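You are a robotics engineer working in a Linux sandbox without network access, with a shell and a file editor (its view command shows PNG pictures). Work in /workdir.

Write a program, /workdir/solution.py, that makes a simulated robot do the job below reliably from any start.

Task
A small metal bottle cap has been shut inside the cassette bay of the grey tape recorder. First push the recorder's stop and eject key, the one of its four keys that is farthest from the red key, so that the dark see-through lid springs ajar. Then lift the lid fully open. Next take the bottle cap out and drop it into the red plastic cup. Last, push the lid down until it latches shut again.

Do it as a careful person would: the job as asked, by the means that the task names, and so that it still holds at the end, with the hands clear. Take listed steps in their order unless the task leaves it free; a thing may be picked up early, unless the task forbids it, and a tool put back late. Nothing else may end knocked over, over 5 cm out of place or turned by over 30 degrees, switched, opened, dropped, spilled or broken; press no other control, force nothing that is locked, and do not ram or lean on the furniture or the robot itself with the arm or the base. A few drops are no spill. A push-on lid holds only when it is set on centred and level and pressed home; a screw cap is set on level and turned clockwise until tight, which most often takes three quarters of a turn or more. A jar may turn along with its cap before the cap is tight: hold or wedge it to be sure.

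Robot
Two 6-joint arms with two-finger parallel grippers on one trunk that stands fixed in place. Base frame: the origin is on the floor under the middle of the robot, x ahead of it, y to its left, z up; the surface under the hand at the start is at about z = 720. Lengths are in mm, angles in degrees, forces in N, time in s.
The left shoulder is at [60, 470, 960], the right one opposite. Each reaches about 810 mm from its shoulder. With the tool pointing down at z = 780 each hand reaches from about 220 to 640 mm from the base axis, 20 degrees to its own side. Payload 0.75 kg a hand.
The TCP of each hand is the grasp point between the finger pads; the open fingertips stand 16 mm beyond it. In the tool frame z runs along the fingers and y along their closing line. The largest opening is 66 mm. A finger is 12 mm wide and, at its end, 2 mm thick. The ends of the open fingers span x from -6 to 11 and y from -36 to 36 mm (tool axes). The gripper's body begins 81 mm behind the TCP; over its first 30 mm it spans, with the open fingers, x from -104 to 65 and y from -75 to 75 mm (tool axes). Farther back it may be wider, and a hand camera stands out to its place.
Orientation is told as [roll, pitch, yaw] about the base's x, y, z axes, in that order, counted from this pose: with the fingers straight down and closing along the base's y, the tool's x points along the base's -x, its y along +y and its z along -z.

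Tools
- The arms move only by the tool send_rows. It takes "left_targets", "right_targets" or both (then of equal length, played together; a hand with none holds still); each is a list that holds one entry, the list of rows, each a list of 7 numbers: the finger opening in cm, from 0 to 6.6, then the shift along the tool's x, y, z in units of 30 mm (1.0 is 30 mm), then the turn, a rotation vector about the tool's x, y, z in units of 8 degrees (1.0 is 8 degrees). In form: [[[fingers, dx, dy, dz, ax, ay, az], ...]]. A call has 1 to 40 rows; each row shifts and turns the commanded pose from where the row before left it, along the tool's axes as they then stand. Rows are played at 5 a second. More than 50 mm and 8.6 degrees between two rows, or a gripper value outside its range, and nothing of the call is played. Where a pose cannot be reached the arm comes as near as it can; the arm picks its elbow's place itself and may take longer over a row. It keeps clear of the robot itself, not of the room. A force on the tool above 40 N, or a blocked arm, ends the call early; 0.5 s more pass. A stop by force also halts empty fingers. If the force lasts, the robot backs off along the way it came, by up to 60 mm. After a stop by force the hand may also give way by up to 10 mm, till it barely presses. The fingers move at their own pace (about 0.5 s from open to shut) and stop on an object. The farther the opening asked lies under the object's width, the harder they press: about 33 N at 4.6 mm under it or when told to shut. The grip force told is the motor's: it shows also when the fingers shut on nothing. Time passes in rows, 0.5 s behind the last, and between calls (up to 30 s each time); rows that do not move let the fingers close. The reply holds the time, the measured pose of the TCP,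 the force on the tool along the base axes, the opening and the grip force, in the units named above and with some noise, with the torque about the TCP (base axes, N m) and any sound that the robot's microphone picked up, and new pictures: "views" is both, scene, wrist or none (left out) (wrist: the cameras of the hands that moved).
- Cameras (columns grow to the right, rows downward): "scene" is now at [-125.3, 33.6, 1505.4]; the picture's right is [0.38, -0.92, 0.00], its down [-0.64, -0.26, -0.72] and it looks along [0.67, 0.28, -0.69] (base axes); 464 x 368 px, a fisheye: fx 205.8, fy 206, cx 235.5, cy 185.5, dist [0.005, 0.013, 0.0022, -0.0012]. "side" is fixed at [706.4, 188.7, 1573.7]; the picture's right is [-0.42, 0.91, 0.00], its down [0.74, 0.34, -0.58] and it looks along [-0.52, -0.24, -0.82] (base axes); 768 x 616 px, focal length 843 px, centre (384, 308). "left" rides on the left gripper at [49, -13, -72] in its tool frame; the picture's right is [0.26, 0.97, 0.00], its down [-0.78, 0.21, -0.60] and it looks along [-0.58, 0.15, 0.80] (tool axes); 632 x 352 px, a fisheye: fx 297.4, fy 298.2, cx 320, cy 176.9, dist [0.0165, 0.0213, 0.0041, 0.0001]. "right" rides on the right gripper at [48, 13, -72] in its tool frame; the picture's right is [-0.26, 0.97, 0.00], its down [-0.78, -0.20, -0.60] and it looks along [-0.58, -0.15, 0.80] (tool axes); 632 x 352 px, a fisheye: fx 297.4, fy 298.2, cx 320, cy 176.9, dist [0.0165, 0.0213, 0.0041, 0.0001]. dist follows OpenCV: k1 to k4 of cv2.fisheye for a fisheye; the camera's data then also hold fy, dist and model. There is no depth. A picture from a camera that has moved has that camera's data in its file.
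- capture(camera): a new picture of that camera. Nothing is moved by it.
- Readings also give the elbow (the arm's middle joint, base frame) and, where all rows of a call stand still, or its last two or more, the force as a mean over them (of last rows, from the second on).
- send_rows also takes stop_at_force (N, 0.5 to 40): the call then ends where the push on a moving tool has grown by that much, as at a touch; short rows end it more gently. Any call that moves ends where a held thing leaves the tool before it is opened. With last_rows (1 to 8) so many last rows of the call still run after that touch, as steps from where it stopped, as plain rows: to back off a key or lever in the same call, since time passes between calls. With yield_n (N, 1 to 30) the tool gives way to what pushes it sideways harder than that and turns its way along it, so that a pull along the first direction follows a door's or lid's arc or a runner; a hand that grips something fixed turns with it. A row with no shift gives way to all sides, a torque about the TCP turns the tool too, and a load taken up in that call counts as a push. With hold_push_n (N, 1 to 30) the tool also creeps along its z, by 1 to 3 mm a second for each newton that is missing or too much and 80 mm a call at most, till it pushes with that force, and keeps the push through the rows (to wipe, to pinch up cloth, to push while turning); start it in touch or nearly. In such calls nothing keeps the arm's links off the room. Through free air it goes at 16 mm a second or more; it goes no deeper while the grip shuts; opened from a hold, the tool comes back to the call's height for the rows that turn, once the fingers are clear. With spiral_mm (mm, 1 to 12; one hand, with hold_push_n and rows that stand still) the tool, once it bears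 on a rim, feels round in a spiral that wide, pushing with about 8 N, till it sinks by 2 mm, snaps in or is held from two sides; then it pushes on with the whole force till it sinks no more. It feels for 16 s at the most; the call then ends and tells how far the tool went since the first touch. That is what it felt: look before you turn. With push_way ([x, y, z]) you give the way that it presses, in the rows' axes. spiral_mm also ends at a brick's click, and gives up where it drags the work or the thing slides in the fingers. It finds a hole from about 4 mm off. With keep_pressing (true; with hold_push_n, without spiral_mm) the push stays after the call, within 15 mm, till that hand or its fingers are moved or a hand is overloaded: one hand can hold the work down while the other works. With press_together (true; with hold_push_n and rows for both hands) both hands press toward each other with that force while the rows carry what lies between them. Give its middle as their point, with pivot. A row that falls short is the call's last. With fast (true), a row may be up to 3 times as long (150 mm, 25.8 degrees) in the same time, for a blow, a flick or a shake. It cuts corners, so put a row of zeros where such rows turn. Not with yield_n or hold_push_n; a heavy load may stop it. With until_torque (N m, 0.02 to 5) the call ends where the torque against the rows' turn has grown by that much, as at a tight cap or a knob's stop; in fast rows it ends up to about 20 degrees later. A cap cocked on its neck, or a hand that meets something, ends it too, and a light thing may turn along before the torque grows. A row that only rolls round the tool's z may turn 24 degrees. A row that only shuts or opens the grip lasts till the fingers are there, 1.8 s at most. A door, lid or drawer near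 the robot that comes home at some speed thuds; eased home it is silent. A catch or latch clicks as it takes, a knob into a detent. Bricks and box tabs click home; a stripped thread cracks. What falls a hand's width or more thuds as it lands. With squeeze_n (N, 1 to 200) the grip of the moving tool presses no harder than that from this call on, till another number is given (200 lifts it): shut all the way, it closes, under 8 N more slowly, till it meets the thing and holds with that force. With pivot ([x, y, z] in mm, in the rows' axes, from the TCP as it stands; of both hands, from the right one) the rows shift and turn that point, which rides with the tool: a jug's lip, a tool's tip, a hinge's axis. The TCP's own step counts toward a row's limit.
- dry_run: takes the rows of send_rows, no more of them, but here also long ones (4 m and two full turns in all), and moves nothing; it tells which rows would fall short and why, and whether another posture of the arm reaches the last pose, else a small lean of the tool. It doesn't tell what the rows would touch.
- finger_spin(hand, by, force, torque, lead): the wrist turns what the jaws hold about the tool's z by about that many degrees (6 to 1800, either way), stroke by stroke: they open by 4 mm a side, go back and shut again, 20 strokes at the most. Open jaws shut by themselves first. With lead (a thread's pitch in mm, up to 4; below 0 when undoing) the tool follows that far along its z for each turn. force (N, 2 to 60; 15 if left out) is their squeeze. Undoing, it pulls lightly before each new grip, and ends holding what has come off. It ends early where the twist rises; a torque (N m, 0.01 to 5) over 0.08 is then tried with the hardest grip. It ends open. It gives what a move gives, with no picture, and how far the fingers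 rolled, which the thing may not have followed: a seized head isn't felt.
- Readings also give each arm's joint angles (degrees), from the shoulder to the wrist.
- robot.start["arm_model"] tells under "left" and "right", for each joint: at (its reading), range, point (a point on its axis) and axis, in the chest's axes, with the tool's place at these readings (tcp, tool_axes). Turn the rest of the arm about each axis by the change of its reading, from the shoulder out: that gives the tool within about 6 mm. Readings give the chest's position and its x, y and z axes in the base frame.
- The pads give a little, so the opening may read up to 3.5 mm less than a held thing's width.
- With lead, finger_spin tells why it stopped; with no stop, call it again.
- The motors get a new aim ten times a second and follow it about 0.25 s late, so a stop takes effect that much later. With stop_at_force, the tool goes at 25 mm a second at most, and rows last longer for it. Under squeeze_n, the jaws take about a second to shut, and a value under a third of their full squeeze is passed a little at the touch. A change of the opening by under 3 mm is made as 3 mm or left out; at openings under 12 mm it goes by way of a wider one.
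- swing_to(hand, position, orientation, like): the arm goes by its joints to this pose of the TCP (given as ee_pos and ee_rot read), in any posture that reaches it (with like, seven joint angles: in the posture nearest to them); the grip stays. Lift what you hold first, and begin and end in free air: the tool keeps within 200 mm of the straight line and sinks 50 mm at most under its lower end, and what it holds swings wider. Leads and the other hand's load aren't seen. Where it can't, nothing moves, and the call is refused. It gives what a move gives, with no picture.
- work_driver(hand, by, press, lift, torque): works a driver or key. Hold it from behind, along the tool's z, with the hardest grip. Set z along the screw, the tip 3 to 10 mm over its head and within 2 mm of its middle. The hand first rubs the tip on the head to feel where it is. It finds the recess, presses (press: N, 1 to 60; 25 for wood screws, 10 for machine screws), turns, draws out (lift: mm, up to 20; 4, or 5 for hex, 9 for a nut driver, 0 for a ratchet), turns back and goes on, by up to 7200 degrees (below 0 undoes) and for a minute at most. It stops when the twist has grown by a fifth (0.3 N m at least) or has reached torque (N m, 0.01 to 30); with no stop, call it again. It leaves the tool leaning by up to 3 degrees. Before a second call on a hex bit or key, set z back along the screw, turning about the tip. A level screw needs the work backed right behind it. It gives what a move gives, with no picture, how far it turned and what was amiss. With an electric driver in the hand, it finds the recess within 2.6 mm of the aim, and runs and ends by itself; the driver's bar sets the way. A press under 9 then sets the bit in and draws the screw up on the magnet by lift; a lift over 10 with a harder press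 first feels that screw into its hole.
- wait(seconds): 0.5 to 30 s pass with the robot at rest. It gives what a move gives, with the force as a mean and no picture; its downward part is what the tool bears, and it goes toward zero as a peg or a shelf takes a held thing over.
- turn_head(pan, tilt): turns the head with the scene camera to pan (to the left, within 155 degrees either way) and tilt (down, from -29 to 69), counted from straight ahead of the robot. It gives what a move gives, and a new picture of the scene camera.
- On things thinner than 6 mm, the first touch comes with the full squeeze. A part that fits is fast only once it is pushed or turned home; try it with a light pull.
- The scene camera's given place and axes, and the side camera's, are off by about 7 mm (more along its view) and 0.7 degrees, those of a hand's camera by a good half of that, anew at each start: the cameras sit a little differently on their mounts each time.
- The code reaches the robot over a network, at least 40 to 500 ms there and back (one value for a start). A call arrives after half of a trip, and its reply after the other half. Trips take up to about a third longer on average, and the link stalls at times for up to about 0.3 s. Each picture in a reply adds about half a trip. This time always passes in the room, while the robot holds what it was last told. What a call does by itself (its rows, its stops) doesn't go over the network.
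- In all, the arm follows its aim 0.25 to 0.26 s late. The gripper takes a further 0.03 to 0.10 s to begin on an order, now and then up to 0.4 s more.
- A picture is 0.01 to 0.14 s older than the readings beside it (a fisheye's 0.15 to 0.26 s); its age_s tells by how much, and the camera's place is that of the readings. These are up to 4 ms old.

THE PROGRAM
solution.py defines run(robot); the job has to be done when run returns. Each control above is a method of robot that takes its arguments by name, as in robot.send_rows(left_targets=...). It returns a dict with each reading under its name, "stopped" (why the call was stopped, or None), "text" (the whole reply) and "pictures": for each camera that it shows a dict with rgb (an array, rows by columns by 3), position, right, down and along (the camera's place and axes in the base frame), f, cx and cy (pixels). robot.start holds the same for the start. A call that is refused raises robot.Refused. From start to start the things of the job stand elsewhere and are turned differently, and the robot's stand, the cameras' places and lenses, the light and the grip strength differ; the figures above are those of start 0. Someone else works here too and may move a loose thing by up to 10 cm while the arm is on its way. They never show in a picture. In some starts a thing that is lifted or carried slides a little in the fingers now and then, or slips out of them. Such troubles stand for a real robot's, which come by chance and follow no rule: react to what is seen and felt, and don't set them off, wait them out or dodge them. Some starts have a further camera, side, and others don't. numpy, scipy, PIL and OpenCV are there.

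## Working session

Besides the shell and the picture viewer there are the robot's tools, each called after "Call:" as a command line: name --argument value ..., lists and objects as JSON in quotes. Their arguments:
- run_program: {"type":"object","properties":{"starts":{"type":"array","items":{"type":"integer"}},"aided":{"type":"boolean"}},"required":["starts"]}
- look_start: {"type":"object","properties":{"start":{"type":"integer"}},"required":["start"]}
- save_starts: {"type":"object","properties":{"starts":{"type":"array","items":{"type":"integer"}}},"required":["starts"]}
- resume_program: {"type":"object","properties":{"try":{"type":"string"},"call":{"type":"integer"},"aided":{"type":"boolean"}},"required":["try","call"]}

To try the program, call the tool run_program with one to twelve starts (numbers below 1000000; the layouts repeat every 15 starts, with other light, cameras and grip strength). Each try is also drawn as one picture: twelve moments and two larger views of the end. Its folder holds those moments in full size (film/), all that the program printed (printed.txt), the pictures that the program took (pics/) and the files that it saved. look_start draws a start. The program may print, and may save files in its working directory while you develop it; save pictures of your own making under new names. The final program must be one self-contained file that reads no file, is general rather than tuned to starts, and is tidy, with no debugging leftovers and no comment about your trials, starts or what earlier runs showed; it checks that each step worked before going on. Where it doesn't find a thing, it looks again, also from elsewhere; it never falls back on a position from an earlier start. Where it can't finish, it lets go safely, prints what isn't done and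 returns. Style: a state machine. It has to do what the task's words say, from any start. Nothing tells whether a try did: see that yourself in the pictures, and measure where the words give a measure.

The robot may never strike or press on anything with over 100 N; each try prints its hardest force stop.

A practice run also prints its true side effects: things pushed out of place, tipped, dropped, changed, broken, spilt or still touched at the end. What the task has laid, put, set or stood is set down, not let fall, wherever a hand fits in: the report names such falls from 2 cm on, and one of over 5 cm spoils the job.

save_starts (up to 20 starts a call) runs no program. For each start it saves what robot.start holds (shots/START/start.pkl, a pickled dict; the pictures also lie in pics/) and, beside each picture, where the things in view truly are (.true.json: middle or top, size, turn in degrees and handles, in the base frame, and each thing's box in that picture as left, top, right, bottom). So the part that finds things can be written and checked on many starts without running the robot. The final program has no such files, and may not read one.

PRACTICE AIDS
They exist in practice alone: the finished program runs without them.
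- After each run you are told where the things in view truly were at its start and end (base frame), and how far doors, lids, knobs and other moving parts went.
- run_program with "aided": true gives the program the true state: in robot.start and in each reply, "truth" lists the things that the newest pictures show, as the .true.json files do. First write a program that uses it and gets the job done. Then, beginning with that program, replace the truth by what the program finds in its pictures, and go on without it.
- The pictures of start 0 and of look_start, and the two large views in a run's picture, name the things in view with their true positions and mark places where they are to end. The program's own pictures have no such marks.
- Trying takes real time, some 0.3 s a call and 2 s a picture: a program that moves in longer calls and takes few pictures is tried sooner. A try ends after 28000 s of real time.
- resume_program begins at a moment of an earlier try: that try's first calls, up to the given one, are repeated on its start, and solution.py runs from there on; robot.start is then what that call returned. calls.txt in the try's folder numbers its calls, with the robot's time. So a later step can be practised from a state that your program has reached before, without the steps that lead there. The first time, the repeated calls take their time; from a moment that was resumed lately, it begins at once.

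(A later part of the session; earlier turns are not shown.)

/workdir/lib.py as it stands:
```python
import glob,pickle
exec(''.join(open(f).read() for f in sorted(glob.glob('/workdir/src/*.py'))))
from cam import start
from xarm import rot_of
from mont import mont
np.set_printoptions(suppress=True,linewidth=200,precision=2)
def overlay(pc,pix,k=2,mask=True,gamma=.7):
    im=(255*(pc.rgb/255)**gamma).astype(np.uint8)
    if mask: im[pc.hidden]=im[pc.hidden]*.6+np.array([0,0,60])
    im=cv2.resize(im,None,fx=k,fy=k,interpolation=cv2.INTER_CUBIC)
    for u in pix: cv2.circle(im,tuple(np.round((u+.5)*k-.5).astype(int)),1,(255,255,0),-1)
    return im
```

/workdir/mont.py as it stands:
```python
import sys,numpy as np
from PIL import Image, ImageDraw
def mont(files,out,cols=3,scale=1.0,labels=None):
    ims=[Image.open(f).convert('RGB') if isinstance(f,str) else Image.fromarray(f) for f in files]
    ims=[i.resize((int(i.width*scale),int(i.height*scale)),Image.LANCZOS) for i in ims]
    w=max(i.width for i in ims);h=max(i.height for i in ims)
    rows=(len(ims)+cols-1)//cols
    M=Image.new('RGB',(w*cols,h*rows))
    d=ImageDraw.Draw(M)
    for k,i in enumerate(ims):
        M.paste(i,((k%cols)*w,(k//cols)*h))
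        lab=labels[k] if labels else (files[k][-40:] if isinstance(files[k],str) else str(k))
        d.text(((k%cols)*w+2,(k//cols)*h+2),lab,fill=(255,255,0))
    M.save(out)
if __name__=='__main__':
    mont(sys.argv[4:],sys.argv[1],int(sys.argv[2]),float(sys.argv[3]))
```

Call:
run_program --starts '[200,201,202,203,204,205,206,207,208,209,210,211]'

```text
start 200: the program ran to its end; ended at 168 s after 72 calls; force stops 0; side effects: none; picture: runs/034_start200/film.png
truly, at the start (base frame, mm): tape stop and eject button middle [582.0, -79.0, 777.0], slid to -0.0 (shut 0.0, open 4.0); cassette lid middle [516.0, -130.0, 775.0], turned to -0.0 degrees (shut 0.0, open 100.0); plastic cup middle [348.0, 132.0, 770.0], turned 79.0 degrees; lid middle [370.0, 220.0, 930.0], turned 90.0 degrees; water bottle middle [370.0, 220.0, 826.0], turned 90.0 degrees; recorder plug middle [360.0, -10.0, 754.0], turned 90.0 degrees; recorder cord middle [476.0, 2.0, 733.0]; tape recorder middle [490.0, -130.0, 746.0], turned 90.0 degrees; tape rewind button middle [582.0, -113.0, 777.0], slid to -0.0 (shut 0.0, open 4.0); tape play button middle [582.0, -147.0, 777.0], slid to -0.0 (shut 0.0, open 4.0); tape record button middle [582.0, -181.0, 777.0], slid to -0.0 (shut 0.0, open 4.0); record cleaning mat middle [650.0, 135.0, 721.0], turned 90.0 degrees; headphones middle [516.0, -385.0, 758.0], turned -90.0 degrees
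truly, at the end (base frame, mm): tape stop and eject button middle [582.0, -79.0, 777.0], slid to -0.0 (shut 0.0, open 4.0); cassette lid middle [516.0, -130.0, 775.0], turned to -0.0 degrees (shut 0.0, open 100.0); plastic cup middle [348.0, 131.0, 770.0], turned 79.0 degrees; lid middle [370.0, 220.0, 930.0], turned 90.0 degrees; tape rewind button middle [582.0, -113.0, 777.0], slid to -0.0 (shut 0.0, open 4.0); tape play button middle [582.0, -147.0, 777.0], slid to -0.0 (shut 0.0, open 4.0); tape record button middle [582.0, -181.0, 777.0], slid to -0.0 (shut 0.0, open 4.0); tape recorder middle [490.0, -130.0, 746.0], turned 90.0 degrees; recorder plug middle [360.0, -10.0, 754.0], turned 90.0 degrees; recorder cord middle [476.0, 2.0, 733.0]; water bottle middle [370.0, 220.0, 826.0], turned 90.0 degrees; headphones middle [516.0, -385.0, 758.0], turned -90.0 degrees; cassette middle [740.0, -110.0, 725.0], turned 81.0 degrees; cassette middle [715.0, -250.0, 725.0], turned 107.0 degrees; record cleaning mat middle [650.0, 135.0, 721.0], turned 90.0 degrees; sponge middle [730.0, -400.0, 736.0]
truly, parts that move: tape stop and eject button slides from 0 (shut) to 4 (open) mm: -0 at the start, -0 to 4 on the way, -0 at the end; cassette lid turns from 0 (shut) to 100 (open) degrees: -0 at the start, -0 to 98.3 on the way, -0 at the end; tape rewind button slides from 0 (shut) to 4 (open) mm: -0 at the start, -0 to -0 on the way, -0 at the end; tape play button slides from 0 (shut) to 4 (open) mm: -0 at the start, -0 to -0 on the way, -0 at the end; tape record button slides from 0 (shut) to 4 (open) mm: -0 at the start, -0 to -0 on the way, -0 at the end
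Done: the cap is in the cup and the lid is latched.

start 201: the program ran to its end; ended at 176 s after 72 calls; force stops 0; side effects: none; picture: runs/034_start201/film.png
truly, at the start (base frame, mm): tape stop and eject button middle [582.0, -79.0, 777.0], slid to -0.0 (shut 0.0, open 4.0); cassette lid middle [516.0, -130.0, 775.0], turned to -0.0 degrees (shut 0.0, open 100.0); plastic cup middle [347.0, 119.0, 770.0], turned 109.0 degrees; lid middle [370.0, 220.0, 930.0], turned 90.0 degrees; water bottle middle [370.0, 220.0, 826.0], turned 90.0 degrees; recorder plug middle [360.0, -10.0, 754.0], turned 90.0 degrees; tape recorder middle [490.0, -130.0, 746.0], turned 90.0 degrees; tape record button middle [582.0, -181.0, 777.0], slid to -0.0 (shut 0.0, open 4.0); tape play button middle [582.0, -147.0, 777.0], slid to -0.0 (shut 0.0, open 4.0); headphones middle [516.0, -385.0, 758.0], turned -90.0 degrees; recorder cord middle [476.0, 2.0, 733.0]; tape rewind button middle [582.0, -113.0, 777.0], slid to -0.0 (shut 0.0, open 4.0); flight case plug middle [360.0, -500.0, 754.0], turned 90.0 degrees; record cleaning mat middle [650.0, 135.0, 721.0], turned 90.0 degrees; cassette middle [715.0, -250.0, 725.0], turned 107.0 degrees; flight case cord middle [478.0, -567.0, 735.0]
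truly, at the end (base frame, mm): tape stop and eject button middle [582.0, -79.0, 777.0], slid to -0.0 (shut 0.0, open 4.0); cassette lid middle [516.0, -130.0, 775.0], turned to -0.0 degrees (shut 0.0, open 100.0); plastic cup middle [347.0, 119.0, 770.0], turned 109.0 degrees; lid middle [370.0, 220.0, 930.0], turned 90.0 degrees; tape rewind button middle [582.0, -113.0, 777.0], slid to -0.0 (shut 0.0, open 4.0); tape play button middle [582.0, -147.0, 777.0], slid to -0.0 (shut 0.0, open 4.0); tape record button middle [582.0, -181.0, 777.0], slid to -0.0 (shut 0.0, open 4.0); tape recorder middle [490.0, -130.0, 746.0], turned 90.0 degrees; recorder plug middle [360.0, -10.0, 754.0], turned 90.0 degrees; recorder cord middle [475.0, 2.0, 733.0]; water bottle middle [370.0, 220.0, 826.0], turned 90.0 degrees; headphones middle [516.0, -385.0, 758.0], turned -90.0 degrees; cassette middle [740.0, -110.0, 725.0], turned 81.0 degrees; cassette middle [715.0, -250.0, 725.0], turned 107.0 degrees; record cleaning mat middle [650.0, 135.0, 721.0], turned 90.0 degrees; sponge middle [730.0, -400.0, 736.0]
truly, parts that move: tape stop and eject button slides from 0 (shut) to 4 (open) mm: -0 at the start, -0 to 4 on the way, -0 at the end; cassette lid turns from 0 (shut) to 100 (open) degrees: -0 at the start, -0 to 100 on the way, -0 at the end; tape record button slides from 0 (shut) to 4 (open) mm: -0 at the start, -0 to -0 on the way, -0 at the end; tape play button slides from 0 (shut) to 4 (open) mm: -0 at the start, -0 to -0 on the way, -0 at the end; tape rewind button slides from 0 (shut) to 4 (open) mm: -0 at the start, -0 to -0 on the way, -0 at the end
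Done: the cap is in the cup and the lid is latched.

start 202: the program ran to its end; ended at 184 s after 72 calls; force stops 0; side effects: none; picture: runs/034_start202/film.png
truly, at the start (base frame, mm): tape stop and eject button middle [532.0, -129.0, 777.0], slid to -0.0 (shut 0.0, open 4.0); cassette lid middle [466.0, -180.0, 775.0], turned to -0.0 degrees (shut 0.0, open 100.0); plastic cup middle [299.0, 54.0, 770.0], turned 1.0 degrees; lid middle [320.0, 170.0, 930.0], turned 90.0 degrees; water bottle middle [320.0, 170.0, 826.0], turned 90.0 degrees; recorder plug middle [310.0, -60.0, 754.0], turned 90.0 degrees; recorder cord middle [426.0, -48.0, 733.0]; tape recorder middle [440.0, -180.0, 746.0], turned 90.0 degrees; tape rewind button middle [532.0, -163.0, 777.0], slid to -0.0 (shut 0.0, open 4.0); tape play button middle [532.0, -197.0, 777.0], slid to -0.0 (shut 0.0, open 4.0); record cleaning mat middle [600.0, 85.0, 721.0], turned 90.0 degrees; tape record button middle [532.0, -231.0, 777.0], slid to -0.0 (shut 0.0, open 4.0); headphones middle [466.0, -435.0, 758.0], turned -90.0 degrees
truly, at the end (base frame, mm): tape stop and eject button middle [532.0, -129.0, 777.0], slid to -0.0 (shut 0.0, open 4.0); cassette lid middle [466.0, -180.0, 775.0], turned to -0.0 degrees (shut 0.0, open 100.0); plastic cup middle [299.0, 54.0, 770.0], turned 1.0 degrees; tape rewind button middle [532.0, -163.0, 777.0], slid to -0.0 (shut 0.0, open 4.0); tape play button middle [532.0, -197.0, 777.0], slid to -0.0 (shut 0.0, open 4.0); tape record button middle [532.0, -231.0, 777.0], slid to -0.0 (shut 0.0, open 4.0); tape recorder middle [440.0, -180.0, 746.0], turned 90.0 degrees; lid middle [320.0, 170.0, 930.0], turned 90.0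 degrees; recorder plug middle [310.0, -60.0, 754.0], turned 90.0 degrees; recorder cord middle [426.0, -48.0, 733.0]; headphones middle [466.0, -435.0, 758.0], turned -90.0 degrees; water bottle middle [320.0, 170.0, 826.0], turned 90.0 degrees; cassette middle [690.0, -160.0, 725.0], turned 81.0 degrees; cassette middle [665.0, -300.0, 725.0], turned 107.0 degrees; record cleaning mat middle [600.0, 85.0, 721.0], turned 90.0 degrees; sponge middle [680.0, -450.0, 736.0]
truly, parts that move: tape stop and eject button slides from 0 (shut) to 4 (open) mm: -0 at the start, -0 to 4 on the way, -0 at the end; cassette lid turns from 0 (shut) to 100 (open) degrees: -0 at the start, -0 to 100 on the way, -0 at the end; tape rewind button slides from 0 (shut) to 4 (open) mm: -0 at the start, -0 to -0 on the way, -0 at the end; tape play button slides from 0 (shut) to 4 (open) mm: -0 at the start, -0 to -0 on the way, -0 at the end; tape record button slides from 0 (shut) to 4 (open) mm: -0 at the start, -0 to -0 on the way, -0 at the end
Done: the cap is in the cup and the lid is latched.

start 203: the program ran to its end; ended at 185 s after 78 calls; force stops 0; side effects: none; picture: runs/034_start203/film.png
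truly, at the start (base frame, mm): tape stop and eject button middle [532.0, -79.0, 777.0], slid to -0.0 (shut 0.0, open 4.0); cassette lid middle [466.0, -130.0, 775.0], turned to -0.0 degrees (shut 0.0, open 100.0); plastic cup middle [331.0, 91.0, 770.0], turned -102.0 degrees; lid middle [320.0, 220.0, 930.0], turned 90.0 degrees; recorder plug middle [310.0, -10.0, 754.0], turned 90.0 degrees; water bottle middle [320.0, 220.0, 826.0], turned 90.0 degrees; recorder cord middle [426.0, 2.0, 733.0]; tape recorder middle [440.0, -130.0, 746.0], turned 90.0 degrees; tape record button middle [532.0, -181.0, 777.0], slid to -0.0 (shut 0.0, open 4.0); tape rewind button middle [532.0, -113.0, 777.0], slid to -0.0 (shut 0.0, open 4.0); tape play button middle [532.0, -147.0, 777.0], slid to -0.0 (shut 0.0, open 4.0); headphones middle [466.0, -385.0, 758.0], turned -90.0 degrees; record cleaning mat middle [600.0, 135.0, 721.0], turned 90.0 degrees; flight case plug middle [310.0, -500.0, 754.0], turned 90.0 degrees
truly, at the end (base frame, mm): tape stop and eject button middle [532.0, -79.0, 777.0], slid to -0.0 (shut 0.0, open 4.0); cassette lid middle [466.0, -130.0, 775.0], turned to -0.0 degrees (shut 0.0, open 100.0); plastic cup middle [330.0, 90.0, 770.0], turned -102.0 degrees; lid middle [320.0, 220.0, 930.0], turned 90.0 degrees; tape rewind button middle [532.0, -113.0, 777.0], slid to -0.0 (shut 0.0, open 4.0); tape play button middle [532.0, -147.0, 777.0], slid to -0.0 (shut 0.0, open 4.0); tape record button middle [532.0, -181.0, 777.0], slid to -0.0 (shut 0.0, open 4.0); tape recorder middle [440.0, -130.0, 746.0], turned 90.0 degrees; recorder plug middle [310.0, -10.0, 754.0], turned 90.0 degrees; recorder cord middle [426.0, 3.0, 733.0]; water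 bottle middle [320.0, 220.0, 826.0], turned 90.0 degrees; headphones middle [466.0, -385.0, 758.0], turned -90.0 degrees; cassette middle [690.0, -110.0, 725.0], turned 81.0 degrees; cassette middle [665.0, -250.0, 725.0], turned 107.0 degrees; record cleaning mat middle [600.0, 135.0, 721.0], turned 90.0 degrees; sponge middle [680.0, -400.0, 736.0]
truly, parts that move: tape stop and eject button slides from 0 (shut) to 4 (open) mm: -0 at the start, -0 to 4 on the way, -0 at the end; cassette lid turns from 0 (shut) to 100 (open) degrees: -0 at the start, -0 to 100 on the way, -0 at the end; tape record button slides from 0 (shut) to 4 (open) mm: -0 at the start, -0 to -0 on the way, -0 at the end; tape rewind button slides from 0 (shut) to 4 (open) mm: -0 at the start, -0 to -0 on the way, -0 at the end; tape play button slides from 0 (shut) to 4 (open) mm: -0 at the start, -0 to -0 on the way, -0 at the end
Done: the cap is in the cup and the lid is latched.

start 204: the program ran to its end; ended at 184 s after 72 calls; force stops 0; side effects: none; picture: runs/034_start204/film.png
truly, at the start (base frame, mm): tape stop and eject button middle [532.0, -79.0, 777.0], slid to -0.0 (shut 0.0, open 4.0); cassette lid middle [466.0, -130.0, 775.0], turned to -0.0 degrees (shut 0.0, open 100.0); plastic cup middle [358.0, 113.0, 770.0], turned -39.0 degrees; lid middle [320.0, 220.0, 930.0], turned 90.0 degrees; water bottle middle [320.0, 220.0, 826.0], turned 90.0 degrees; recorder plug middle [310.0, -10.0, 754.0], turned 90.0 degrees; recorder cord middle [426.0, 3.0, 733.0]; tape recorder middle [440.0, -130.0, 746.0], turned 90.0 degrees; headphones middle [466.0, -385.0, 758.0], turned -90.0 degrees; tape rewind button middle [532.0, -113.0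, 777.0], slid to -0.0 (shut 0.0, open 4.0); tape record button middle [532.0, -181.0, 777.0], slid to -0.0 (shut 0.0, open 4.0); tape play button middle [532.0, -147.0, 777.0], slid to -0.0 (shut 0.0, open 4.0); record cleaning mat middle [600.0, 135.0, 721.0], turned 90.0 degrees; flight case plug middle [310.0, -500.0, 754.0], turned 90.0 degrees
truly, at the end (base frame, mm): tape stop and eject button middle [532.0, -79.0, 777.0], slid to -0.0 (shut 0.0, open 4.0); cassette lid middle [466.0, -130.0, 775.0], turned to 0.5 degrees (shut 0.0, open 100.0); plastic cup middle [358.0, 113.0, 770.0], turned -39.0 degrees; lid middle [320.0, 220.0, 930.0], turned 90.0 degrees; tape rewind button middle [532.0, -113.0, 777.0], slid to -0.0 (shut 0.0, open 4.0); tape play button middle [532.0, -147.0, 777.0], slid to -0.0 (shut 0.0, open 4.0); tape record button middle [532.0, -181.0, 777.0], slid to -0.0 (shut 0.0, open 4.0); tape recorder middle [440.0, -130.0, 746.0], turned 90.0 degrees; recorder plug middle [310.0, -10.0, 754.0], turned 90.0 degrees; recorder cord middle [426.0, 3.0, 733.0]; water bottle middle [320.0, 220.0, 826.0], turned 90.0 degrees; headphones middle [466.0, -385.0, 758.0], turned -90.0 degrees; cassette middle [690.0, -110.0, 725.0], turned 81.0 degrees; cassette middle [665.0, -250.0, 725.0], turned 107.0 degrees; record cleaning mat middle [600.0, 135.0, 721.0], turned 90.0 degrees; sponge middle [680.0, -400.0, 736.0]
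truly, parts that move: tape stop and eject button slides from 0 (shut) to 4 (open) mm: -0 at the start, -0 to 3 on the way, -0 at the end; cassette lid turns from 0 (shut) to 100 (open) degrees: -0 at the start, -0 to 100 on the way, 0.5 at the end; tape rewind button slides from 0 (shut) to 4 (open) mm: -0 at the start, -0 to -0 on the way, -0 at the end; tape record button slides from 0 (shut) to 4 (open) mm: -0 at the start, -0 to -0 on the way, -0 at the end; tape play button slides from 0 (shut) to 4 (open) mm: -0 at the start, -0 to -0 on the way, -0 at the end
Done: the cap is in the cup and the lid is latched.

start 205: the program ran to its end; ended at 184 s after 78 calls; force stops 0; side effects: none; picture: runs/034_start205/film.png
truly, at the start (base frame, mm): tape stop and eject button middle [532.0, -79.0, 777.0], slid to -0.0 (shut 0.0, open 4.0); cassette lid middle [466.0, -130.0, 775.0], turned to -0.0 degrees (shut 0.0, open 100.0); plastic cup middle [370.0, 97.0, 770.0], turned 92.0 degrees; lid middle [320.0, 220.0, 930.0], turned 90.0 degrees; water bottle middle [320.0, 220.0, 826.0], turned 90.0 degrees; recorder plug middle [310.0, -10.0, 754.0], turned 90.0 degrees; recorder cord middle [426.0, 2.0, 733.0]; tape recorder middle [440.0, -130.0, 746.0], turned 90.0 degrees; tape rewind button middle [532.0, -113.0, 777.0], slid to -0.0 (shut 0.0, open 4.0); tape play button middle [532.0, -147.0, 777.0], slid to -0.0 (shut 0.0, open 4.0); tape record button middle [532.0, -181.0, 777.0], slid to -0.0 (shut 0.0, open 4.0); record cleaning mat middle [600.0, 135.0, 721.0], turned 90.0 degrees; headphones middle [466.0, -385.0, 758.0], turned -90.0 degrees
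truly, at the end (base frame, mm): tape stop and eject button middle [531.0, -79.0, 777.0], slid to -0.0 (shut 0.0, open 4.0); cassette lid middle [465.0, -130.0, 775.0], turned to -0.0 degrees (shut 0.0, open 100.0); plastic cup middle [370.0, 97.0, 770.0], turned 92.0 degrees; lid middle [320.0, 220.0, 930.0], turned 90.0 degrees; tape rewind button middle [531.0, -113.0, 777.0], slid to -0.0 (shut 0.0, open 4.0); tape play button middle [531.0, -147.0, 777.0], slid to -0.0 (shut 0.0, open 4.0); tape record button middle [531.0, -181.0, 777.0], slid to -0.0 (shut 0.0, open 4.0); tape recorder middle [439.0, -130.0, 746.0], turned 90.0 degrees; recorder plug middle [310.0, -10.0, 754.0], turned 90.0 degrees; recorder cord middle [425.0, 2.0, 733.0]; water bottle middle [320.0, 220.0, 826.0], turned 90.0 degrees; headphones middle [466.0, -385.0, 758.0], turned -90.0 degrees; cassette middle [690.0, -110.0, 725.0], turned 81.0 degrees; cassette middle [665.0, -250.0, 725.0], turned 107.0 degrees; record cleaning mat middle [600.0, 135.0, 721.0], turned 90.0 degrees; sponge middle [680.0, -400.0, 736.0]
truly, parts that move: tape stop and eject button slides from 0 (shut) to 4 (open) mm: -0 at the start, -0 to 4 on the way, -0 at the end; cassette lid turns from 0 (shut) to 100 (open) degrees: -0 at the start, -0 to 100 on the way, -0 at the end; tape rewind button slides from 0 (shut) to 4 (open) mm: -0 at the start, -0 to -0 on the way, -0 at the end; tape play button slides from 0 (shut) to 4 (open) mm: -0 at the start, -0 to -0 on the way, -0 at the end; tape record button slides from 0 (shut) to 4 (open) mm: -0 at the start, -0 to -0 on the way, -0 at the end
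Done: the cap is in the cup and the lid is latched.

start 206: the program ran to its end; ended at 177 s after 72 calls; force stops 0; side effects: none; picture: runs/034_start206/film.png
truly, at the start (base frame, mm): tape stop and eject button middle [532.0, -129.0, 777.0], slid to -0.0 (shut 0.0, open 4.0); cassette lid middle [466.0, -180.0, 775.0], turned to -0.0 degrees (shut 0.0, open 100.0); plastic cup middle [397.0, 71.0, 770.0], turned -7.0 degrees; lid middle [320.0, 170.0, 930.0], turned 90.0 degrees; water bottle middle [320.0, 170.0, 826.0], turned 90.0 degrees; recorder plug middle [310.0, -60.0, 754.0], turned 90.0 degrees; headphones middle [466.0, -435.0, 758.0], turned -90.0 degrees; tape record button middle [532.0, -231.0, 777.0], slid to -0.0 (shut 0.0, open 4.0); tape play button middle [532.0, -197.0, 777.0], slid to -0.0 (shut 0.0, open 4.0); tape recorder middle [440.0, -180.0, 746.0], turned 90.0 degrees; tape rewind button middle [532.0, -163.0, 777.0], slid to -0.0 (shut 0.0, open 4.0); recorder cord middle [426.0, -48.0, 733.0]; flight case plug middle [310.0, -550.0, 754.0], turned 90.0 degrees; cassette middle [665.0, -300.0, 725.0], turned 107.0 degrees
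truly, at the end (base frame, mm): tape stop and eject button middle [532.0, -129.0, 777.0], slid to -0.0 (shut 0.0, open 4.0); cassette lid middle [466.0, -180.0, 775.0], turned to -0.0 degrees (shut 0.0, open 100.0); plastic cup middle [397.0, 71.0, 770.0], turned -7.0 degrees; tape rewind button middle [532.0, -163.0, 777.0], slid to -0.0 (shut 0.0, open 4.0); tape play button middle [532.0, -197.0, 777.0], slid to -0.0 (shut 0.0, open 4.0); tape record button middle [532.0, -231.0, 777.0], slid to -0.0 (shut 0.0, open 4.0); tape recorder middle [440.0, -180.0, 746.0], turned 90.0 degrees; lid middle [320.0, 170.0, 930.0], turned 90.0 degrees; recorder plug middle [310.0, -60.0, 754.0], turned 90.0 degrees; recorder cord middle [425.0, -48.0, 733.0]; headphones middle [466.0, -435.0, 758.0], turned -90.0 degrees; water bottle middle [320.0, 170.0, 826.0], turned 90.0 degrees; cassette middle [690.0, -160.0, 725.0], turned 81.0 degrees; cassette middle [665.0, -300.0, 725.0], turned 107.0 degrees; record cleaning mat middle [600.0, 85.0, 721.0], turned 90.0 degrees; sponge middle [680.0, -450.0, 736.0]
truly, parts that move: tape stop and eject button slides from 0 (shut) to 4 (open) mm: -0 at the start, -0 to 4 on the way, -0 at the end; cassette lid turns from 0 (shut) to 100 (open) degrees: -0 at the start, -0 to 100 on the way, -0 at the end; tape record button slides from 0 (shut) to 4 (open) mm: -0 at the start, -0 to -0 on the way, -0 at the end; tape play button slides from 0 (shut) to 4 (open) mm: -0 at the start, -0 to -0 on the way, -0 at the end; tape rewind button slides from 0 (shut) to 4 (open) mm: -0 at the start, -0 to -0 on the way, -0 at the end
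Done: the cap is in the cup and the lid is latched.

start 207: the program ran to its end; ended at 248 s after 89 calls; force stops 0; side effects: none; picture: runs/034_start207/film.png
truly, at the start (base frame, mm): tape stop and eject button middle [582.0, -129.0, 777.0], slid to -0.0 (shut 0.0, open 4.0); cassette lid middle [516.0, -180.0, 775.0], turned to -0.0 degrees (shut 0.0, open 100.0); plastic cup middle [421.0, 73.0, 770.0], turned -133.0 degrees; lid middle [370.0, 170.0, 930.0], turned 90.0 degrees; water bottle middle [370.0, 170.0, 826.0], turned 90.0 degrees; recorder plug middle [360.0, -60.0, 754.0], turned 90.0 degrees; recorder cord middle [476.0, -48.0, 733.0]; tape recorder middle [490.0, -180.0, 746.0], turned 90.0 degrees; tape play button middle [582.0, -197.0, 777.0], slid to -0.0 (shut 0.0, open 4.0); tape record button middle [582.0, -231.0, 777.0], slid to -0.0 (shut 0.0, open 4.0); tape rewind button middle [582.0, -163.0, 777.0], slid to -0.0 (shut 0.0, open 4.0); headphones middle [516.0, -435.0, 758.0], turned -90.0 degrees
truly, at the end (base frame, mm): tape stop and eject button middle [582.0, -129.0, 777.0], slid to -0.0 (shut 0.0, open 4.0); cassette lid middle [516.0, -180.0, 775.0], turned to -0.0 degrees (shut 0.0, open 100.0); plastic cup middle [418.0, 71.0, 770.0], turned -130.0 degrees; tape rewind button middle [582.0, -163.0, 777.0], slid to -0.0 (shut 0.0, open 4.0); tape play button middle [582.0, -197.0, 777.0], slid to -0.0 (shut 0.0, open 4.0); tape record button middle [582.0, -231.0, 777.0], slid to -0.0 (shut 0.0, open 4.0); tape recorder middle [490.0, -180.0, 746.0], turned 90.0 degrees; lid middle [370.0, 170.0, 930.0], turned 90.0 degrees; recorder plug middle [360.0, -60.0, 754.0], turned 90.0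 degrees; recorder cord middle [476.0, -48.0, 733.0]; headphones middle [516.0, -435.0, 758.0], turned -90.0 degrees; water bottle middle [370.0, 170.0, 826.0], turned 90.0 degrees; cassette middle [740.0, -160.0, 725.0], turned 81.0 degrees; cassette middle [715.0, -300.0, 725.0], turned 107.0 degrees; record cleaning mat middle [650.0, 85.0, 721.0], turned 90.0 degrees; sponge middle [730.0, -450.0, 736.0]
truly, parts that move: tape stop and eject button slides from 0 (shut) to 4 (open) mm: -0 at the start, -0 to 3.3 on the way, -0 at the end; cassette lid turns from 0 (shut) to 100 (open) degrees: -0 at the start, -0 to 100 on the way, -0 at the end; tape play button slides from 0 (shut) to 4 (open) mm: -0 at the start, -0 to -0 on the way, -0 at the end; tape record button slides from 0 (shut) to 4 (open) mm: -0 at the start, -0 to -0 on the way, -0 at the end; tape rewind button slides from 0 (shut) to 4 (open) mm: -0 at the start, -0 to -0 on the way, -0 at the end
Done: the cap is in the cup and the lid is latched.

start 208: the program ran to its end; ended at 206 s after 86 calls; force stops 0; side effects: none; picture: runs/034_start208/film.png
truly, at the start (base frame, mm): tape stop and eject button middle [532.0, -29.0, 777.0], slid to -0.0 (shut 0.0, open 4.0); cassette lid middle [466.0, -80.0, 775.0], turned to -0.0 degrees (shut 0.0, open 100.0); plastic cup middle [392.0, 119.0, 770.0], turned 86.0 degrees; lid middle [320.0, 270.0, 930.0], turned 90.0 degrees; recorder plug middle [310.0, 40.0, 754.0], turned 90.0 degrees; water bottle middle [320.0, 270.0, 826.0], turned 90.0 degrees; recorder cord middle [426.0, 52.0, 733.0]; tape recorder middle [440.0, -80.0, 746.0], turned 90.0 degrees; tape rewind button middle [532.0, -63.0, 777.0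], slid to -0.0 (shut 0.0, open 4.0); tape play button middle [532.0, -97.0, 777.0], slid to -0.0 (shut 0.0, open 4.0); tape record button middle [532.0, -131.0, 777.0], slid to -0.0 (shut 0.0, open 4.0); headphones middle [466.0, -335.0, 758.0], turned -90.0 degrees; record cleaning mat middle [600.0, 185.0, 721.0], turned 90.0 degrees; flight case plug middle [310.0, -450.0, 754.0], turned 90.0 degrees
truly, at the end (base frame, mm): tape stop and eject button middle [532.0, -29.0, 777.0], slid to -0.0 (shut 0.0, open 4.0); cassette lid middle [466.0, -80.0, 775.0], turned to 0.3 degrees (shut 0.0, open 100.0); plastic cup middle [392.0, 119.0, 770.0], turned 86.0 degrees; lid middle [320.0, 270.0, 930.0], turned 90.0 degrees; tape rewind button middle [532.0, -63.0, 777.0], slid to -0.0 (shut 0.0, open 4.0); tape play button middle [532.0, -97.0, 777.0], slid to -0.0 (shut 0.0, open 4.0); tape record button middle [532.0, -131.0, 777.0], slid to -0.0 (shut 0.0, open 4.0); tape recorder middle [440.0, -80.0, 746.0], turned 90.0 degrees; recorder plug middle [310.0, 40.0, 754.0], turned 90.0 degrees; recorder cord middle [426.0, 52.0, 733.0]; water bottle middle [320.0, 270.0, 826.0], turned 90.0 degrees; headphones middle [466.0, -335.0, 758.0], turned -90.0 degrees; cassette middle [690.0, -60.0, 725.0], turned 81.0 degrees; cassette middle [665.0, -200.0, 725.0], turned 107.0 degrees; record cleaning mat middle [600.0, 185.0, 721.0], turned 90.0 degrees; sponge middle [680.0, -350.0, 736.0]
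truly, parts that move: tape stop and eject button slides from 0 (shut) to 4 (open) mm: -0 at the start, -0 to 2.7 on the way, -0 at the end; cassette lid turns from 0 (shut) to 100 (open) degrees: -0 at the start, -0 to 100 on the way, 0.3 at the end; tape rewind button slides from 0 (shut) to 4 (open) mm: -0 at the start, -0 to -0 on the way, -0 at the end; tape play button slides from 0 (shut) to 4 (open) mm: -0 at the start, -0 to -0 on the way, -0 at the end; tape record button slides from 0 (shut) to 4 (open) mm: -0 at the start, -0 to -0 on the way, -0 at the end
Done: the cap is in the cup and the lid is latched.

start 209: the program ran to its end; ended at 189 s after 76 calls; force stops 0; side effects: none; picture: runs/034_start209/film.png
truly, at the start (base frame, mm): tape stop and eject button middle [582.0, -129.0, 777.0], slid to -0.0 (shut 0.0, open 4.0); cassette lid middle [516.0, -180.0, 775.0], turned to -0.0 degrees (shut 0.0, open 100.0); plastic cup middle [352.0, 54.0, 770.0], turned -110.0 degrees; lid middle [370.0, 170.0, 930.0], turned 90.0 degrees; water bottle middle [370.0, 170.0, 826.0], turned 90.0 degrees; recorder plug middle [360.0, -60.0, 754.0], turned 90.0 degrees; recorder cord middle [476.0, -48.0, 733.0]; tape recorder middle [490.0, -180.0, 746.0], turned 90.0 degrees; tape record button middle [582.0, -231.0, 777.0], slid to -0.0 (shut 0.0, open 4.0); tape play button middle [582.0, -197.0, 777.0], slid to -0.0 (shut 0.0, open 4.0); tape rewind button middle [582.0, -163.0, 777.0], slid to -0.0 (shut 0.0, open 4.0); headphones middle [516.0, -435.0, 758.0], turned -90.0 degrees
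truly, at the end (base frame, mm): tape stop and eject button middle [581.0, -129.0, 777.0], slid to -0.0 (shut 0.0, open 4.0); cassette lid middle [516.0, -180.0, 775.0], turned to -0.0 degrees (shut 0.0, open 100.0); plastic cup middle [352.0, 54.0, 770.0], turned -110.0 degrees; tape rewind button middle [581.0, -163.0, 777.0], slid to -0.0 (shut 0.0, open 4.0); tape play button middle [582.0, -197.0, 777.0], slid to -0.0 (shut 0.0, open 4.0); tape record button middle [582.0, -231.0, 777.0], slid to -0.0 (shut 0.0, open 4.0); tape recorder middle [490.0, -180.0, 746.0], turned 90.0 degrees; lid middle [370.0, 170.0, 930.0], turned 90.0 degrees; recorder plug middle [360.0, -60.0, 754.0], turned 90.0 degrees; recorder cord middle [475.0, -48.0, 733.0]; headphones middle [516.0, -435.0, 758.0], turned -90.0 degrees; water bottle middle [370.0, 170.0, 826.0], turned 90.0 degrees; cassette middle [740.0, -160.0, 725.0], turned 81.0 degrees; cassette middle [715.0, -300.0, 725.0], turned 107.0 degrees; record cleaning mat middle [650.0, 85.0, 721.0], turned 90.0 degrees; sponge middle [730.0, -450.0, 736.0]
truly, parts that move: tape stop and eject button slides from 0 (shut) to 4 (open) mm: -0 at the start, -0 to 3.6 on the way, -0 at the end; cassette lid turns from 0 (shut) to 100 (open) degrees: -0 at the start, -0 to 100 on the way, -0 at the end; tape record button slides from 0 (shut) to 4 (open) mm: -0 at the start, -0 to -0 on the way, -0 at the end; tape play button slides from 0 (shut) to 4 (open) mm: -0 at the start, -0 to -0 on the way, -0 at the end; tape rewind button slides from 0 (shut) to 4 (open) mm: -0 at the start, -0 to -0 on the way, -0 at the end
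Done: the cap is in the cup and the lid is latched.

start 210: the program ran to its end; ended at 257 s after 106 calls; force stops 0; side effects: none; picture: runs/034_start210/film.png
truly, at the start (base frame, mm): tape stop and eject button middle [532.0, -79.0, 777.0], slid to -0.0 (shut 0.0, open 4.0); cassette lid middle [466.0, -130.0, 775.0], turned to -0.0 degrees (shut 0.0, open 100.0); plastic cup middle [311.0, 112.0, 770.0], turned 136.0 degrees; lid middle [320.0, 220.0, 930.0], turned 90.0 degrees; recorder plug middle [310.0, -10.0, 754.0], turned 90.0 degrees; water bottle middle [320.0, 220.0, 826.0], turned 90.0 degrees; recorder cord middle [426.0, 2.0, 733.0]; tape recorder middle [440.0, -130.0, 746.0], turned 90.0 degrees; tape rewind button middle [532.0, -113.0, 777.0], slid to -0.0 (shut 0.0, open 4.0); tape play button middle [532.0, -147.0, 777.0], slid to -0.0 (shut 0.0, open 4.0); tape record button middle [532.0, -181.0, 777.0], slid to -0.0 (shut 0.0, open 4.0); record cleaning mat middle [600.0, 135.0, 721.0], turned 90.0 degrees; headphones middle [466.0, -385.0, 758.0], turned -90.0 degrees
truly, at the end (base frame, mm): tape stop and eject button middle [531.0, -79.0, 777.0], slid to -0.0 (shut 0.0, open 4.0); cassette lid middle [466.0, -130.0, 775.0], turned to -0.0 degrees (shut 0.0, open 100.0); plastic cup middle [311.0, 112.0, 770.0], turned 136.0 degrees; lid middle [320.0, 220.0, 930.0], turned 90.0 degrees; tape rewind button middle [531.0, -113.0, 777.0], slid to -0.0 (shut 0.0, open 4.0); tape play button middle [532.0, -147.0, 777.0], slid to -0.0 (shut 0.0, open 4.0); tape record button middle [532.0, -181.0, 777.0], slid to -0.0 (shut 0.0, open 4.0); tape recorder middle [440.0, -130.0, 746.0], turned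 90.0 degrees; recorder plug middle [310.0, -10.0, 754.0], turned 90.0 degrees; recorder cord middle [425.0, 2.0, 733.0]; water bottle middle [320.0, 220.0, 826.0], turned 90.0 degrees; headphones middle [466.0, -385.0, 758.0], turned -90.0 degrees; cassette middle [690.0, -110.0, 725.0], turned 81.0 degrees; cassette middle [665.0, -250.0, 725.0], turned 107.0 degrees; record cleaning mat middle [600.0, 135.0, 721.0], turned 90.0 degrees; sponge middle [680.0, -400.0, 736.0]
truly, parts that move: tape stop and eject button slides from 0 (shut) to 4 (open) mm: -0 at the start, -0 to 4 on the way, -0 at the end; cassette lid turns from 0 (shut) to 100 (open) degrees: -0 at the start, -0 to 100 on the way, -0 at the end; tape rewind button slides from 0 (shut) to 4 (open) mm: -0 at the start, -0 to -0 on the way, -0 at the end; tape play button slides from 0 (shut) to 4 (open) mm: -0 at the start, -0 to -0 on the way, -0 at the end; tape record button slides from 0 (shut) to 4 (open) mm: -0 at the start, -0 to -0 on the way, -0 at the end
take_cap: the cap has left the fingers
Done: the cap is in the cup and the lid is latched.

start 211: the program ran to its end; ended at 205 s after 73 calls; force stops 0; side effects: none; picture: runs/034_start211/film.png
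truly, at the start (base frame, mm): tape stop and eject button middle [582.0, -129.0, 777.0], slid to -0.0 (shut 0.0, open 4.0); cassette lid middle [516.0, -180.0, 775.0], turned to -0.0 degrees (shut 0.0, open 100.0); plastic cup middle [321.0, 56.0, 770.0], turned -172.0 degrees; lid middle [370.0, 170.0, 930.0], turned 90.0 degrees; water bottle middle [370.0, 170.0, 826.0], turned 90.0 degrees; recorder plug middle [360.0, -60.0, 754.0], turned 90.0 degrees; recorder cord middle [476.0, -48.0, 733.0]; tape recorder middle [490.0, -180.0, 746.0], turned 90.0 degrees; tape rewind button middle [582.0, -163.0, 777.0], slid to -0.0 (shut 0.0, open 4.0); tape play button middle [582.0, -197.0, 777.0], slid to -0.0 (shut 0.0, open 4.0)
truly, at the end (base frame, mm): tape stop and eject button middle [580.0, -130.0, 777.0], slid to -0.0 (shut 0.0, open 4.0); cassette lid middle [514.0, -180.0, 775.0], turned to -0.0 degrees (shut 0.0, open 100.0); plastic cup middle [321.0, 56.0, 770.0], turned -172.0 degrees; tape rewind button middle [579.0, -164.0, 777.0], slid to -0.0 (shut 0.0, open 4.0); tape play button middle [579.0, -198.0, 777.0], slid to -0.0 (shut 0.0, open 4.0); tape record button middle [579.0, -232.0, 777.0], slid to -0.0 (shut 0.0, open 4.0); tape recorder middle [487.0, -180.0, 746.0], turned 90.0 degrees; lid middle [370.0, 170.0, 930.0], turned 90.0 degrees; recorder plug middle [360.0, -60.0, 754.0], turned 90.0 degrees; recorder cord middle [475.0, -48.0, 733.0]; headphones middle [516.0, -435.0, 758.0], turned -90.0 degrees; water bottle middle [370.0, 170.0, 826.0], turned 90.0 degrees; cassette middle [740.0, -160.0, 725.0], turned 81.0 degrees; cassette middle [715.0, -300.0, 725.0], turned 107.0 degrees; record cleaning mat middle [650.0, 85.0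, 721.0], turned 90.0 degrees; sponge middle [730.0, -450.0, 736.0]
truly, parts that move: tape stop and eject button slides from 0 (shut) to 4 (open) mm: -0 at the start, -0 to 4 on the way, -0 at the end; cassette lid turns from 0 (shut) to 100 (open) degrees: -0 at the start, -0 to 100 on the way, -0 at the end; tape rewind button slides from 0 (shut) to 4 (open) mm: -0 at the start, -0 to -0 on the way, -0 at the end; tape play button slides from 0 (shut) to 4 (open) mm: -0 at the start, -0 to -0 on the way, -0 at the end; tape record button slides from 0 (shut) to 4 (open) mm: -0 at the start, -0 to -0 on the way, -0 at the end
Done: the cap is in the cup and the lid is latched.
```

```bash
cd /workdir && cat cups.py && python3 cups.py 034_ ; ls runs/034_start207/pics | wc -l; cat runs/034_start207/calls.txt | cut -c1-150 | sed -n 40,90p
```

```text
# usage: cups.py runprefix : the last look into the cup of each try
from lib import *
import sys,os
from PIL import Image
ims=[];lab=[]
for d in sorted(glob.glob('runs/%s*'%sys.argv[1]),key=lambda d:int(d.split('start')[1])):
    fs=sorted(f for f in glob.glob(d+'/pics/*.png') if not os.path.basename(f).startswith('000'))
    best=None
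    import json
    for f in fs[::-1]:
        j=json.load(open(f[:-4]+'.json'))
        if j['position'][1]>-20 and j['position'][0]<460 and 940<j['position'][2]<1030:
            im=np.array(Image.open(f).convert('RGB')); m=np.uint8(redness(cv2.GaussianBlur(im,(0,0),1.5))>0.14)
            n,l,st,c=cv2.connectedComponentsWithStats(m)
            if n<2: continue
            k=1+st[1:,4].argmax()
            if st[k,4]>3000: best=(f,im,c[k]); break
    if not best: print(d,'none'); continue
    f,im,c=best; im=np.pad(im,((90,90),(90,90),(0,0))); x,y=np.int32(c)+90
    ims.append(cv2.resize((255*(im[y-85:y+85,x-85:x+85]/255)**.7).astype(np.uint8),None,fx=1.6,fy=1.6,interpolation=cv2.INTER_CUBIC)); lab.append(d[5:]+' '+os.path.basename(f)[:3]+' of '+os.path.basename(fs[-1])[:3])
mont(ims,'v/a.png',6,labels=lab)
66
40 113.9 s capture
41 117.2 s send_rows
42 117.6 s capture
43 121.2 s send_rows
44 121.8 s capture
45 125.0 s send_rows
46 129.1 s send_rows
47 130.9 s send_rows
48 132.8 s send_rows
49 135.7 s send_rows
50 139.9 s send_rows
51 140.4 s capture
52 149.8 s send_rows
53 150.2 s capture
54 160.2 s send_rows
55 161.9 s send_rows
56 164.1 s send_rows
57 164.6 s capture
58 167.5 s send_rows
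59 168.1 s capture
60 171.6 s send_rows
61 172.1 s capture
62 174.9 s send_rows
63 175.5 s capture
64 178.9 s send_rows
65 179.4 s capture
66 182.2 s send_rows
67 184.5 s send_rows
68 184.9 s capture
69 188.7 s send_rows
70 190.7 s send_rows
71 192.5 s send_rows
72 198.0 s send_rows
73 198.6 s capture
74 201.2 s send_rows
75 201.8 s capture
76 204.3 s send_rows
77 206.3 s send_rows
78 208.8 s send_rows
79 216.7 s send_rows
80 217.2 s capture
81 222.4 s send_rows
82 223.0 s capture
83 230.3 s send_rows
84 236.2 s send_rows
85 238.5 s send_rows
86 241.0 s send_rows
87 243.6 s send_rows
88 244.3 s capture
89 248.1 s send_rows
```

View /workdir/v/a.png

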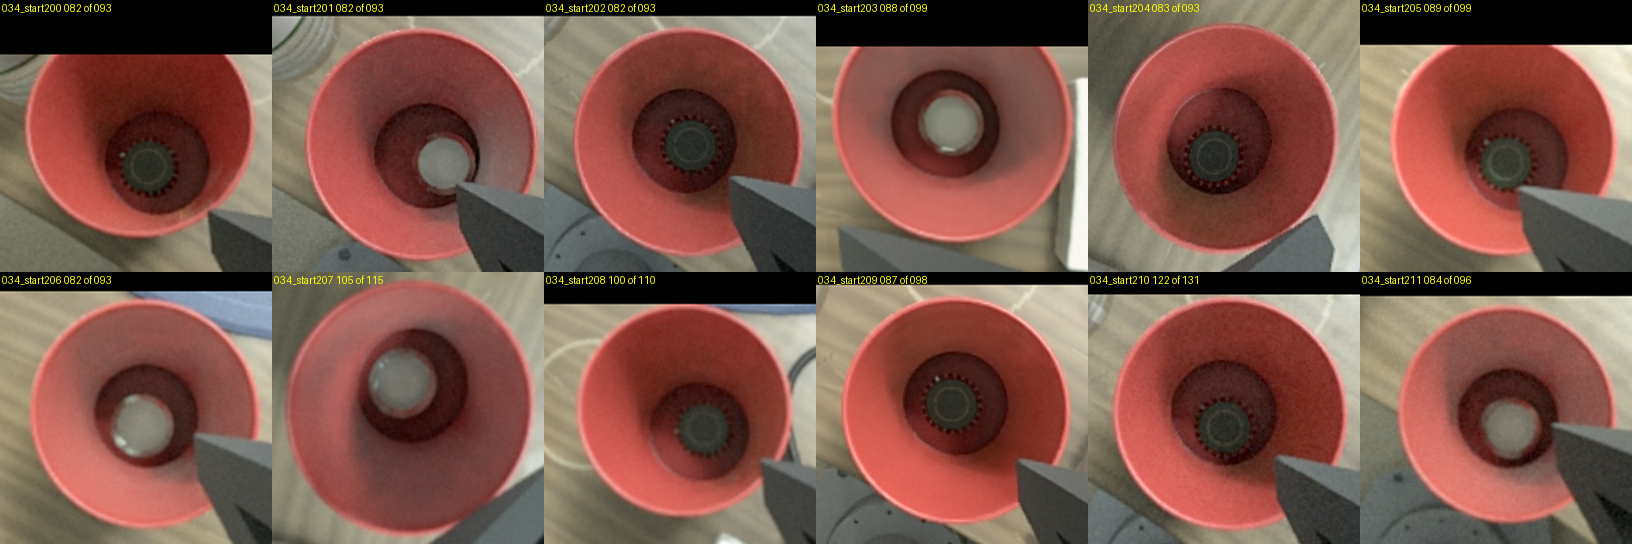

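View /workdir/runs/034_start207/film.png

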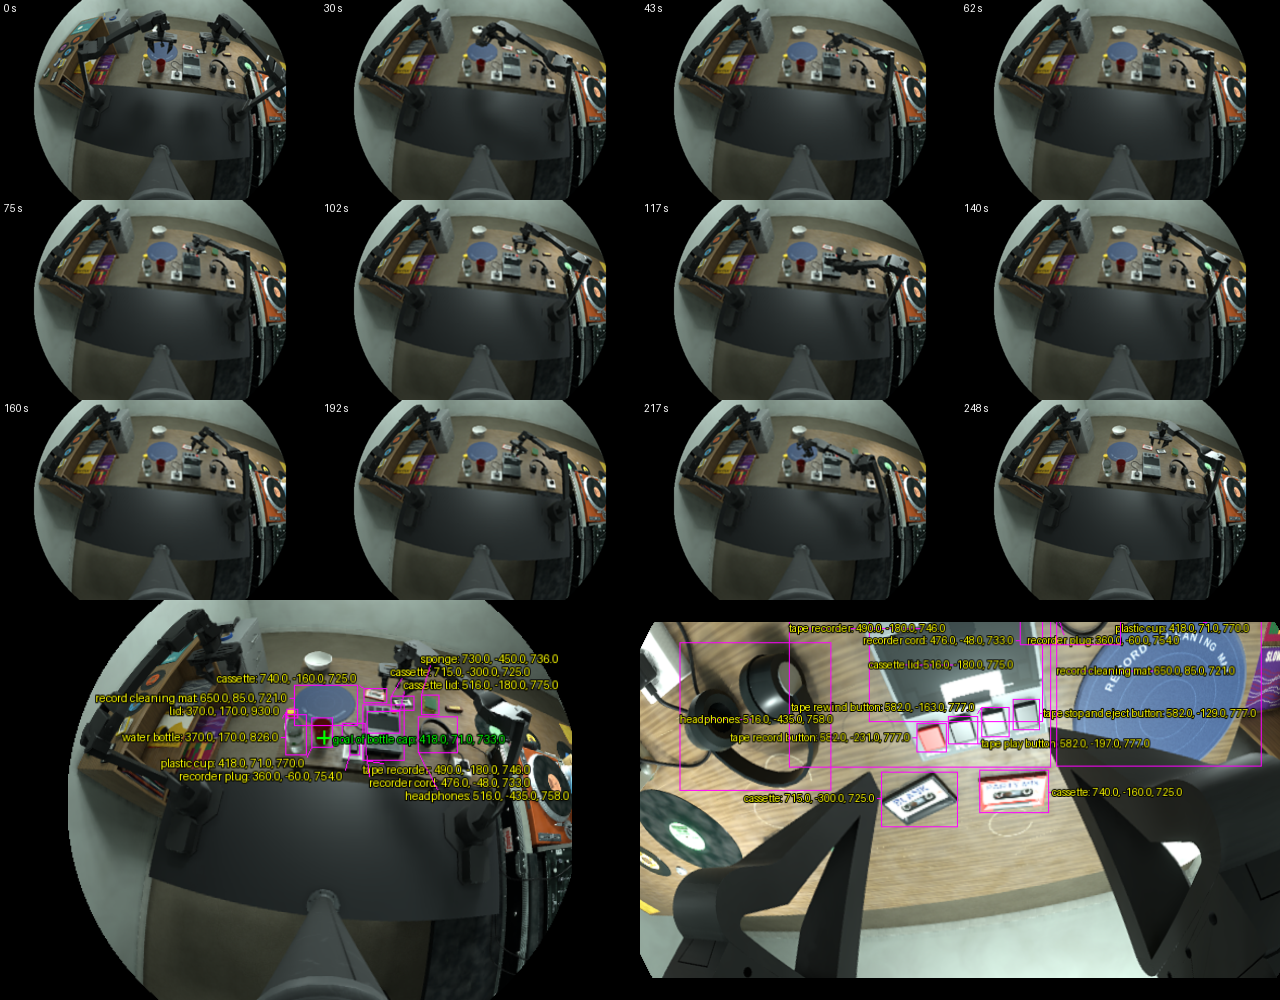

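```bash
cd /workdir && ls runs/034_start207 runs/034_start207/pics | tr '\n' ' '; echo; ls runs/034_start200/pics | tr '\n' ' '; grep -rl "on the way" runs | head -3; grep -n "def mont" -A14 lib.py
```

```text
runs/034_start207: calls.txt film film.png pics printed.txt solution.py  runs/034_start207/pics: 000_left.json 000_left.png 000_right.json 000_right.png 000_scene.json 000_scene.png 000_side.json 000_side.png 005_right.json 005_right.png 007_right.json 007_right.png 010_right.json 010_right.png 013_right.json 013_right.png 016_right.json 016_right.png 018_right.json 018_right.png 023_right.json 023_right.png 025_right.json 025_right.png 031_right.json 031_right.png 035_right.json 035_right.png 038_right.json 038_right.png 040_right.json 040_right.png 050_right.json 050_right.png 054_right.json 054_right.png 057_right.json 057_right.png 059_right.json 059_right.png 069_right.json 069_right.png 072_right.json 072_right.png 077_right.json 077_right.png 079_right.json 079_right.png 082_right.json 082_right.png 084_right.json 084_right.png 086_right.json 086_right.png 090_right.json 090_right.png 096_right.json 096_right.png 098_right.json 098_right.png 105_right.json 105_right.png 107_right.json 107_right.png 115_right.json 115_right.png 
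000_left.json 000_left.png 000_right.json 000_right.png 000_scene.json 000_scene.png 000_side.json 000_side.png 005_right.json 005_right.png 007_right.json 007_right.png 010_right.json 010_right.png 013_right.json 013_right.png 016_right.json 016_right.png 018_right.json 018_right.png 022_right.json 022_right.png 025_right.json 025_right.png 030_right.json 030_right.png 034_right.json 034_right.png 037_right.json 037_right.png 039_right.json 039_right.png 049_right.json 049_right.png 052_right.json 052_right.png 057_right.json 057_right.png 060_right.json 060_right.png 062_right.json 062_right.png 064_right.json 064_right.png 067_right.json 067_right.png 074_right.json 074_right.png 076_right.json 076_right.png 082_right.json 082_right.png 085_right.json 085_right.png 093_right.json 093_right.png runs/023_start14/solution.py
runs/022_start3/solution.py
runs/028_start113/solution.py
```

```bash
cd /workdir && ls runs/034_start210/pics/*.png | xargs -n1 basename | tr '\n' ' '; cat > pm.py <<'EOF'
from lib import *
import sys
from PIL import Image
ims=[];lab=[]
for a in sys.argv[2:]:
    d,ns=a.split(':')
    for n in ns.split(','):
        f=glob.glob('runs/%s/pics/%03d_*.png'%(d,int(n)))[0]
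        ims.append(np.array(Image.open(f).convert('RGB'))[:, 100:540].copy()); lab.append(d+' '+n)
mont(ims,'v/b.png',int(sys.argv[1]),labels=lab)
EOF
python3 pm.py 4 034_start207:54,57,59,69,72,77,82,90 034_start200:39,49,52,57
```

```text
000_left.png 000_right.png 000_scene.png 000_side.png 005_right.png 007_right.png 010_right.png 013_right.png 015_right.png 018_right.png 020_right.png 023_right.png 025_right.png 029_right.png 032_right.png 037_right.png 041_right.png 044_right.png 046_right.png 056_right.png 059_right.png 064_right.png 066_right.png 069_right.png 071_right.png 074_right.png 085_right.png 087_right.png 090_right.png 095_right.png 097_right.png 099_right.png 102_right.png 105_right.png 114_right.png 116_right.png 122_right.png 124_right.png 131_right.png 
```

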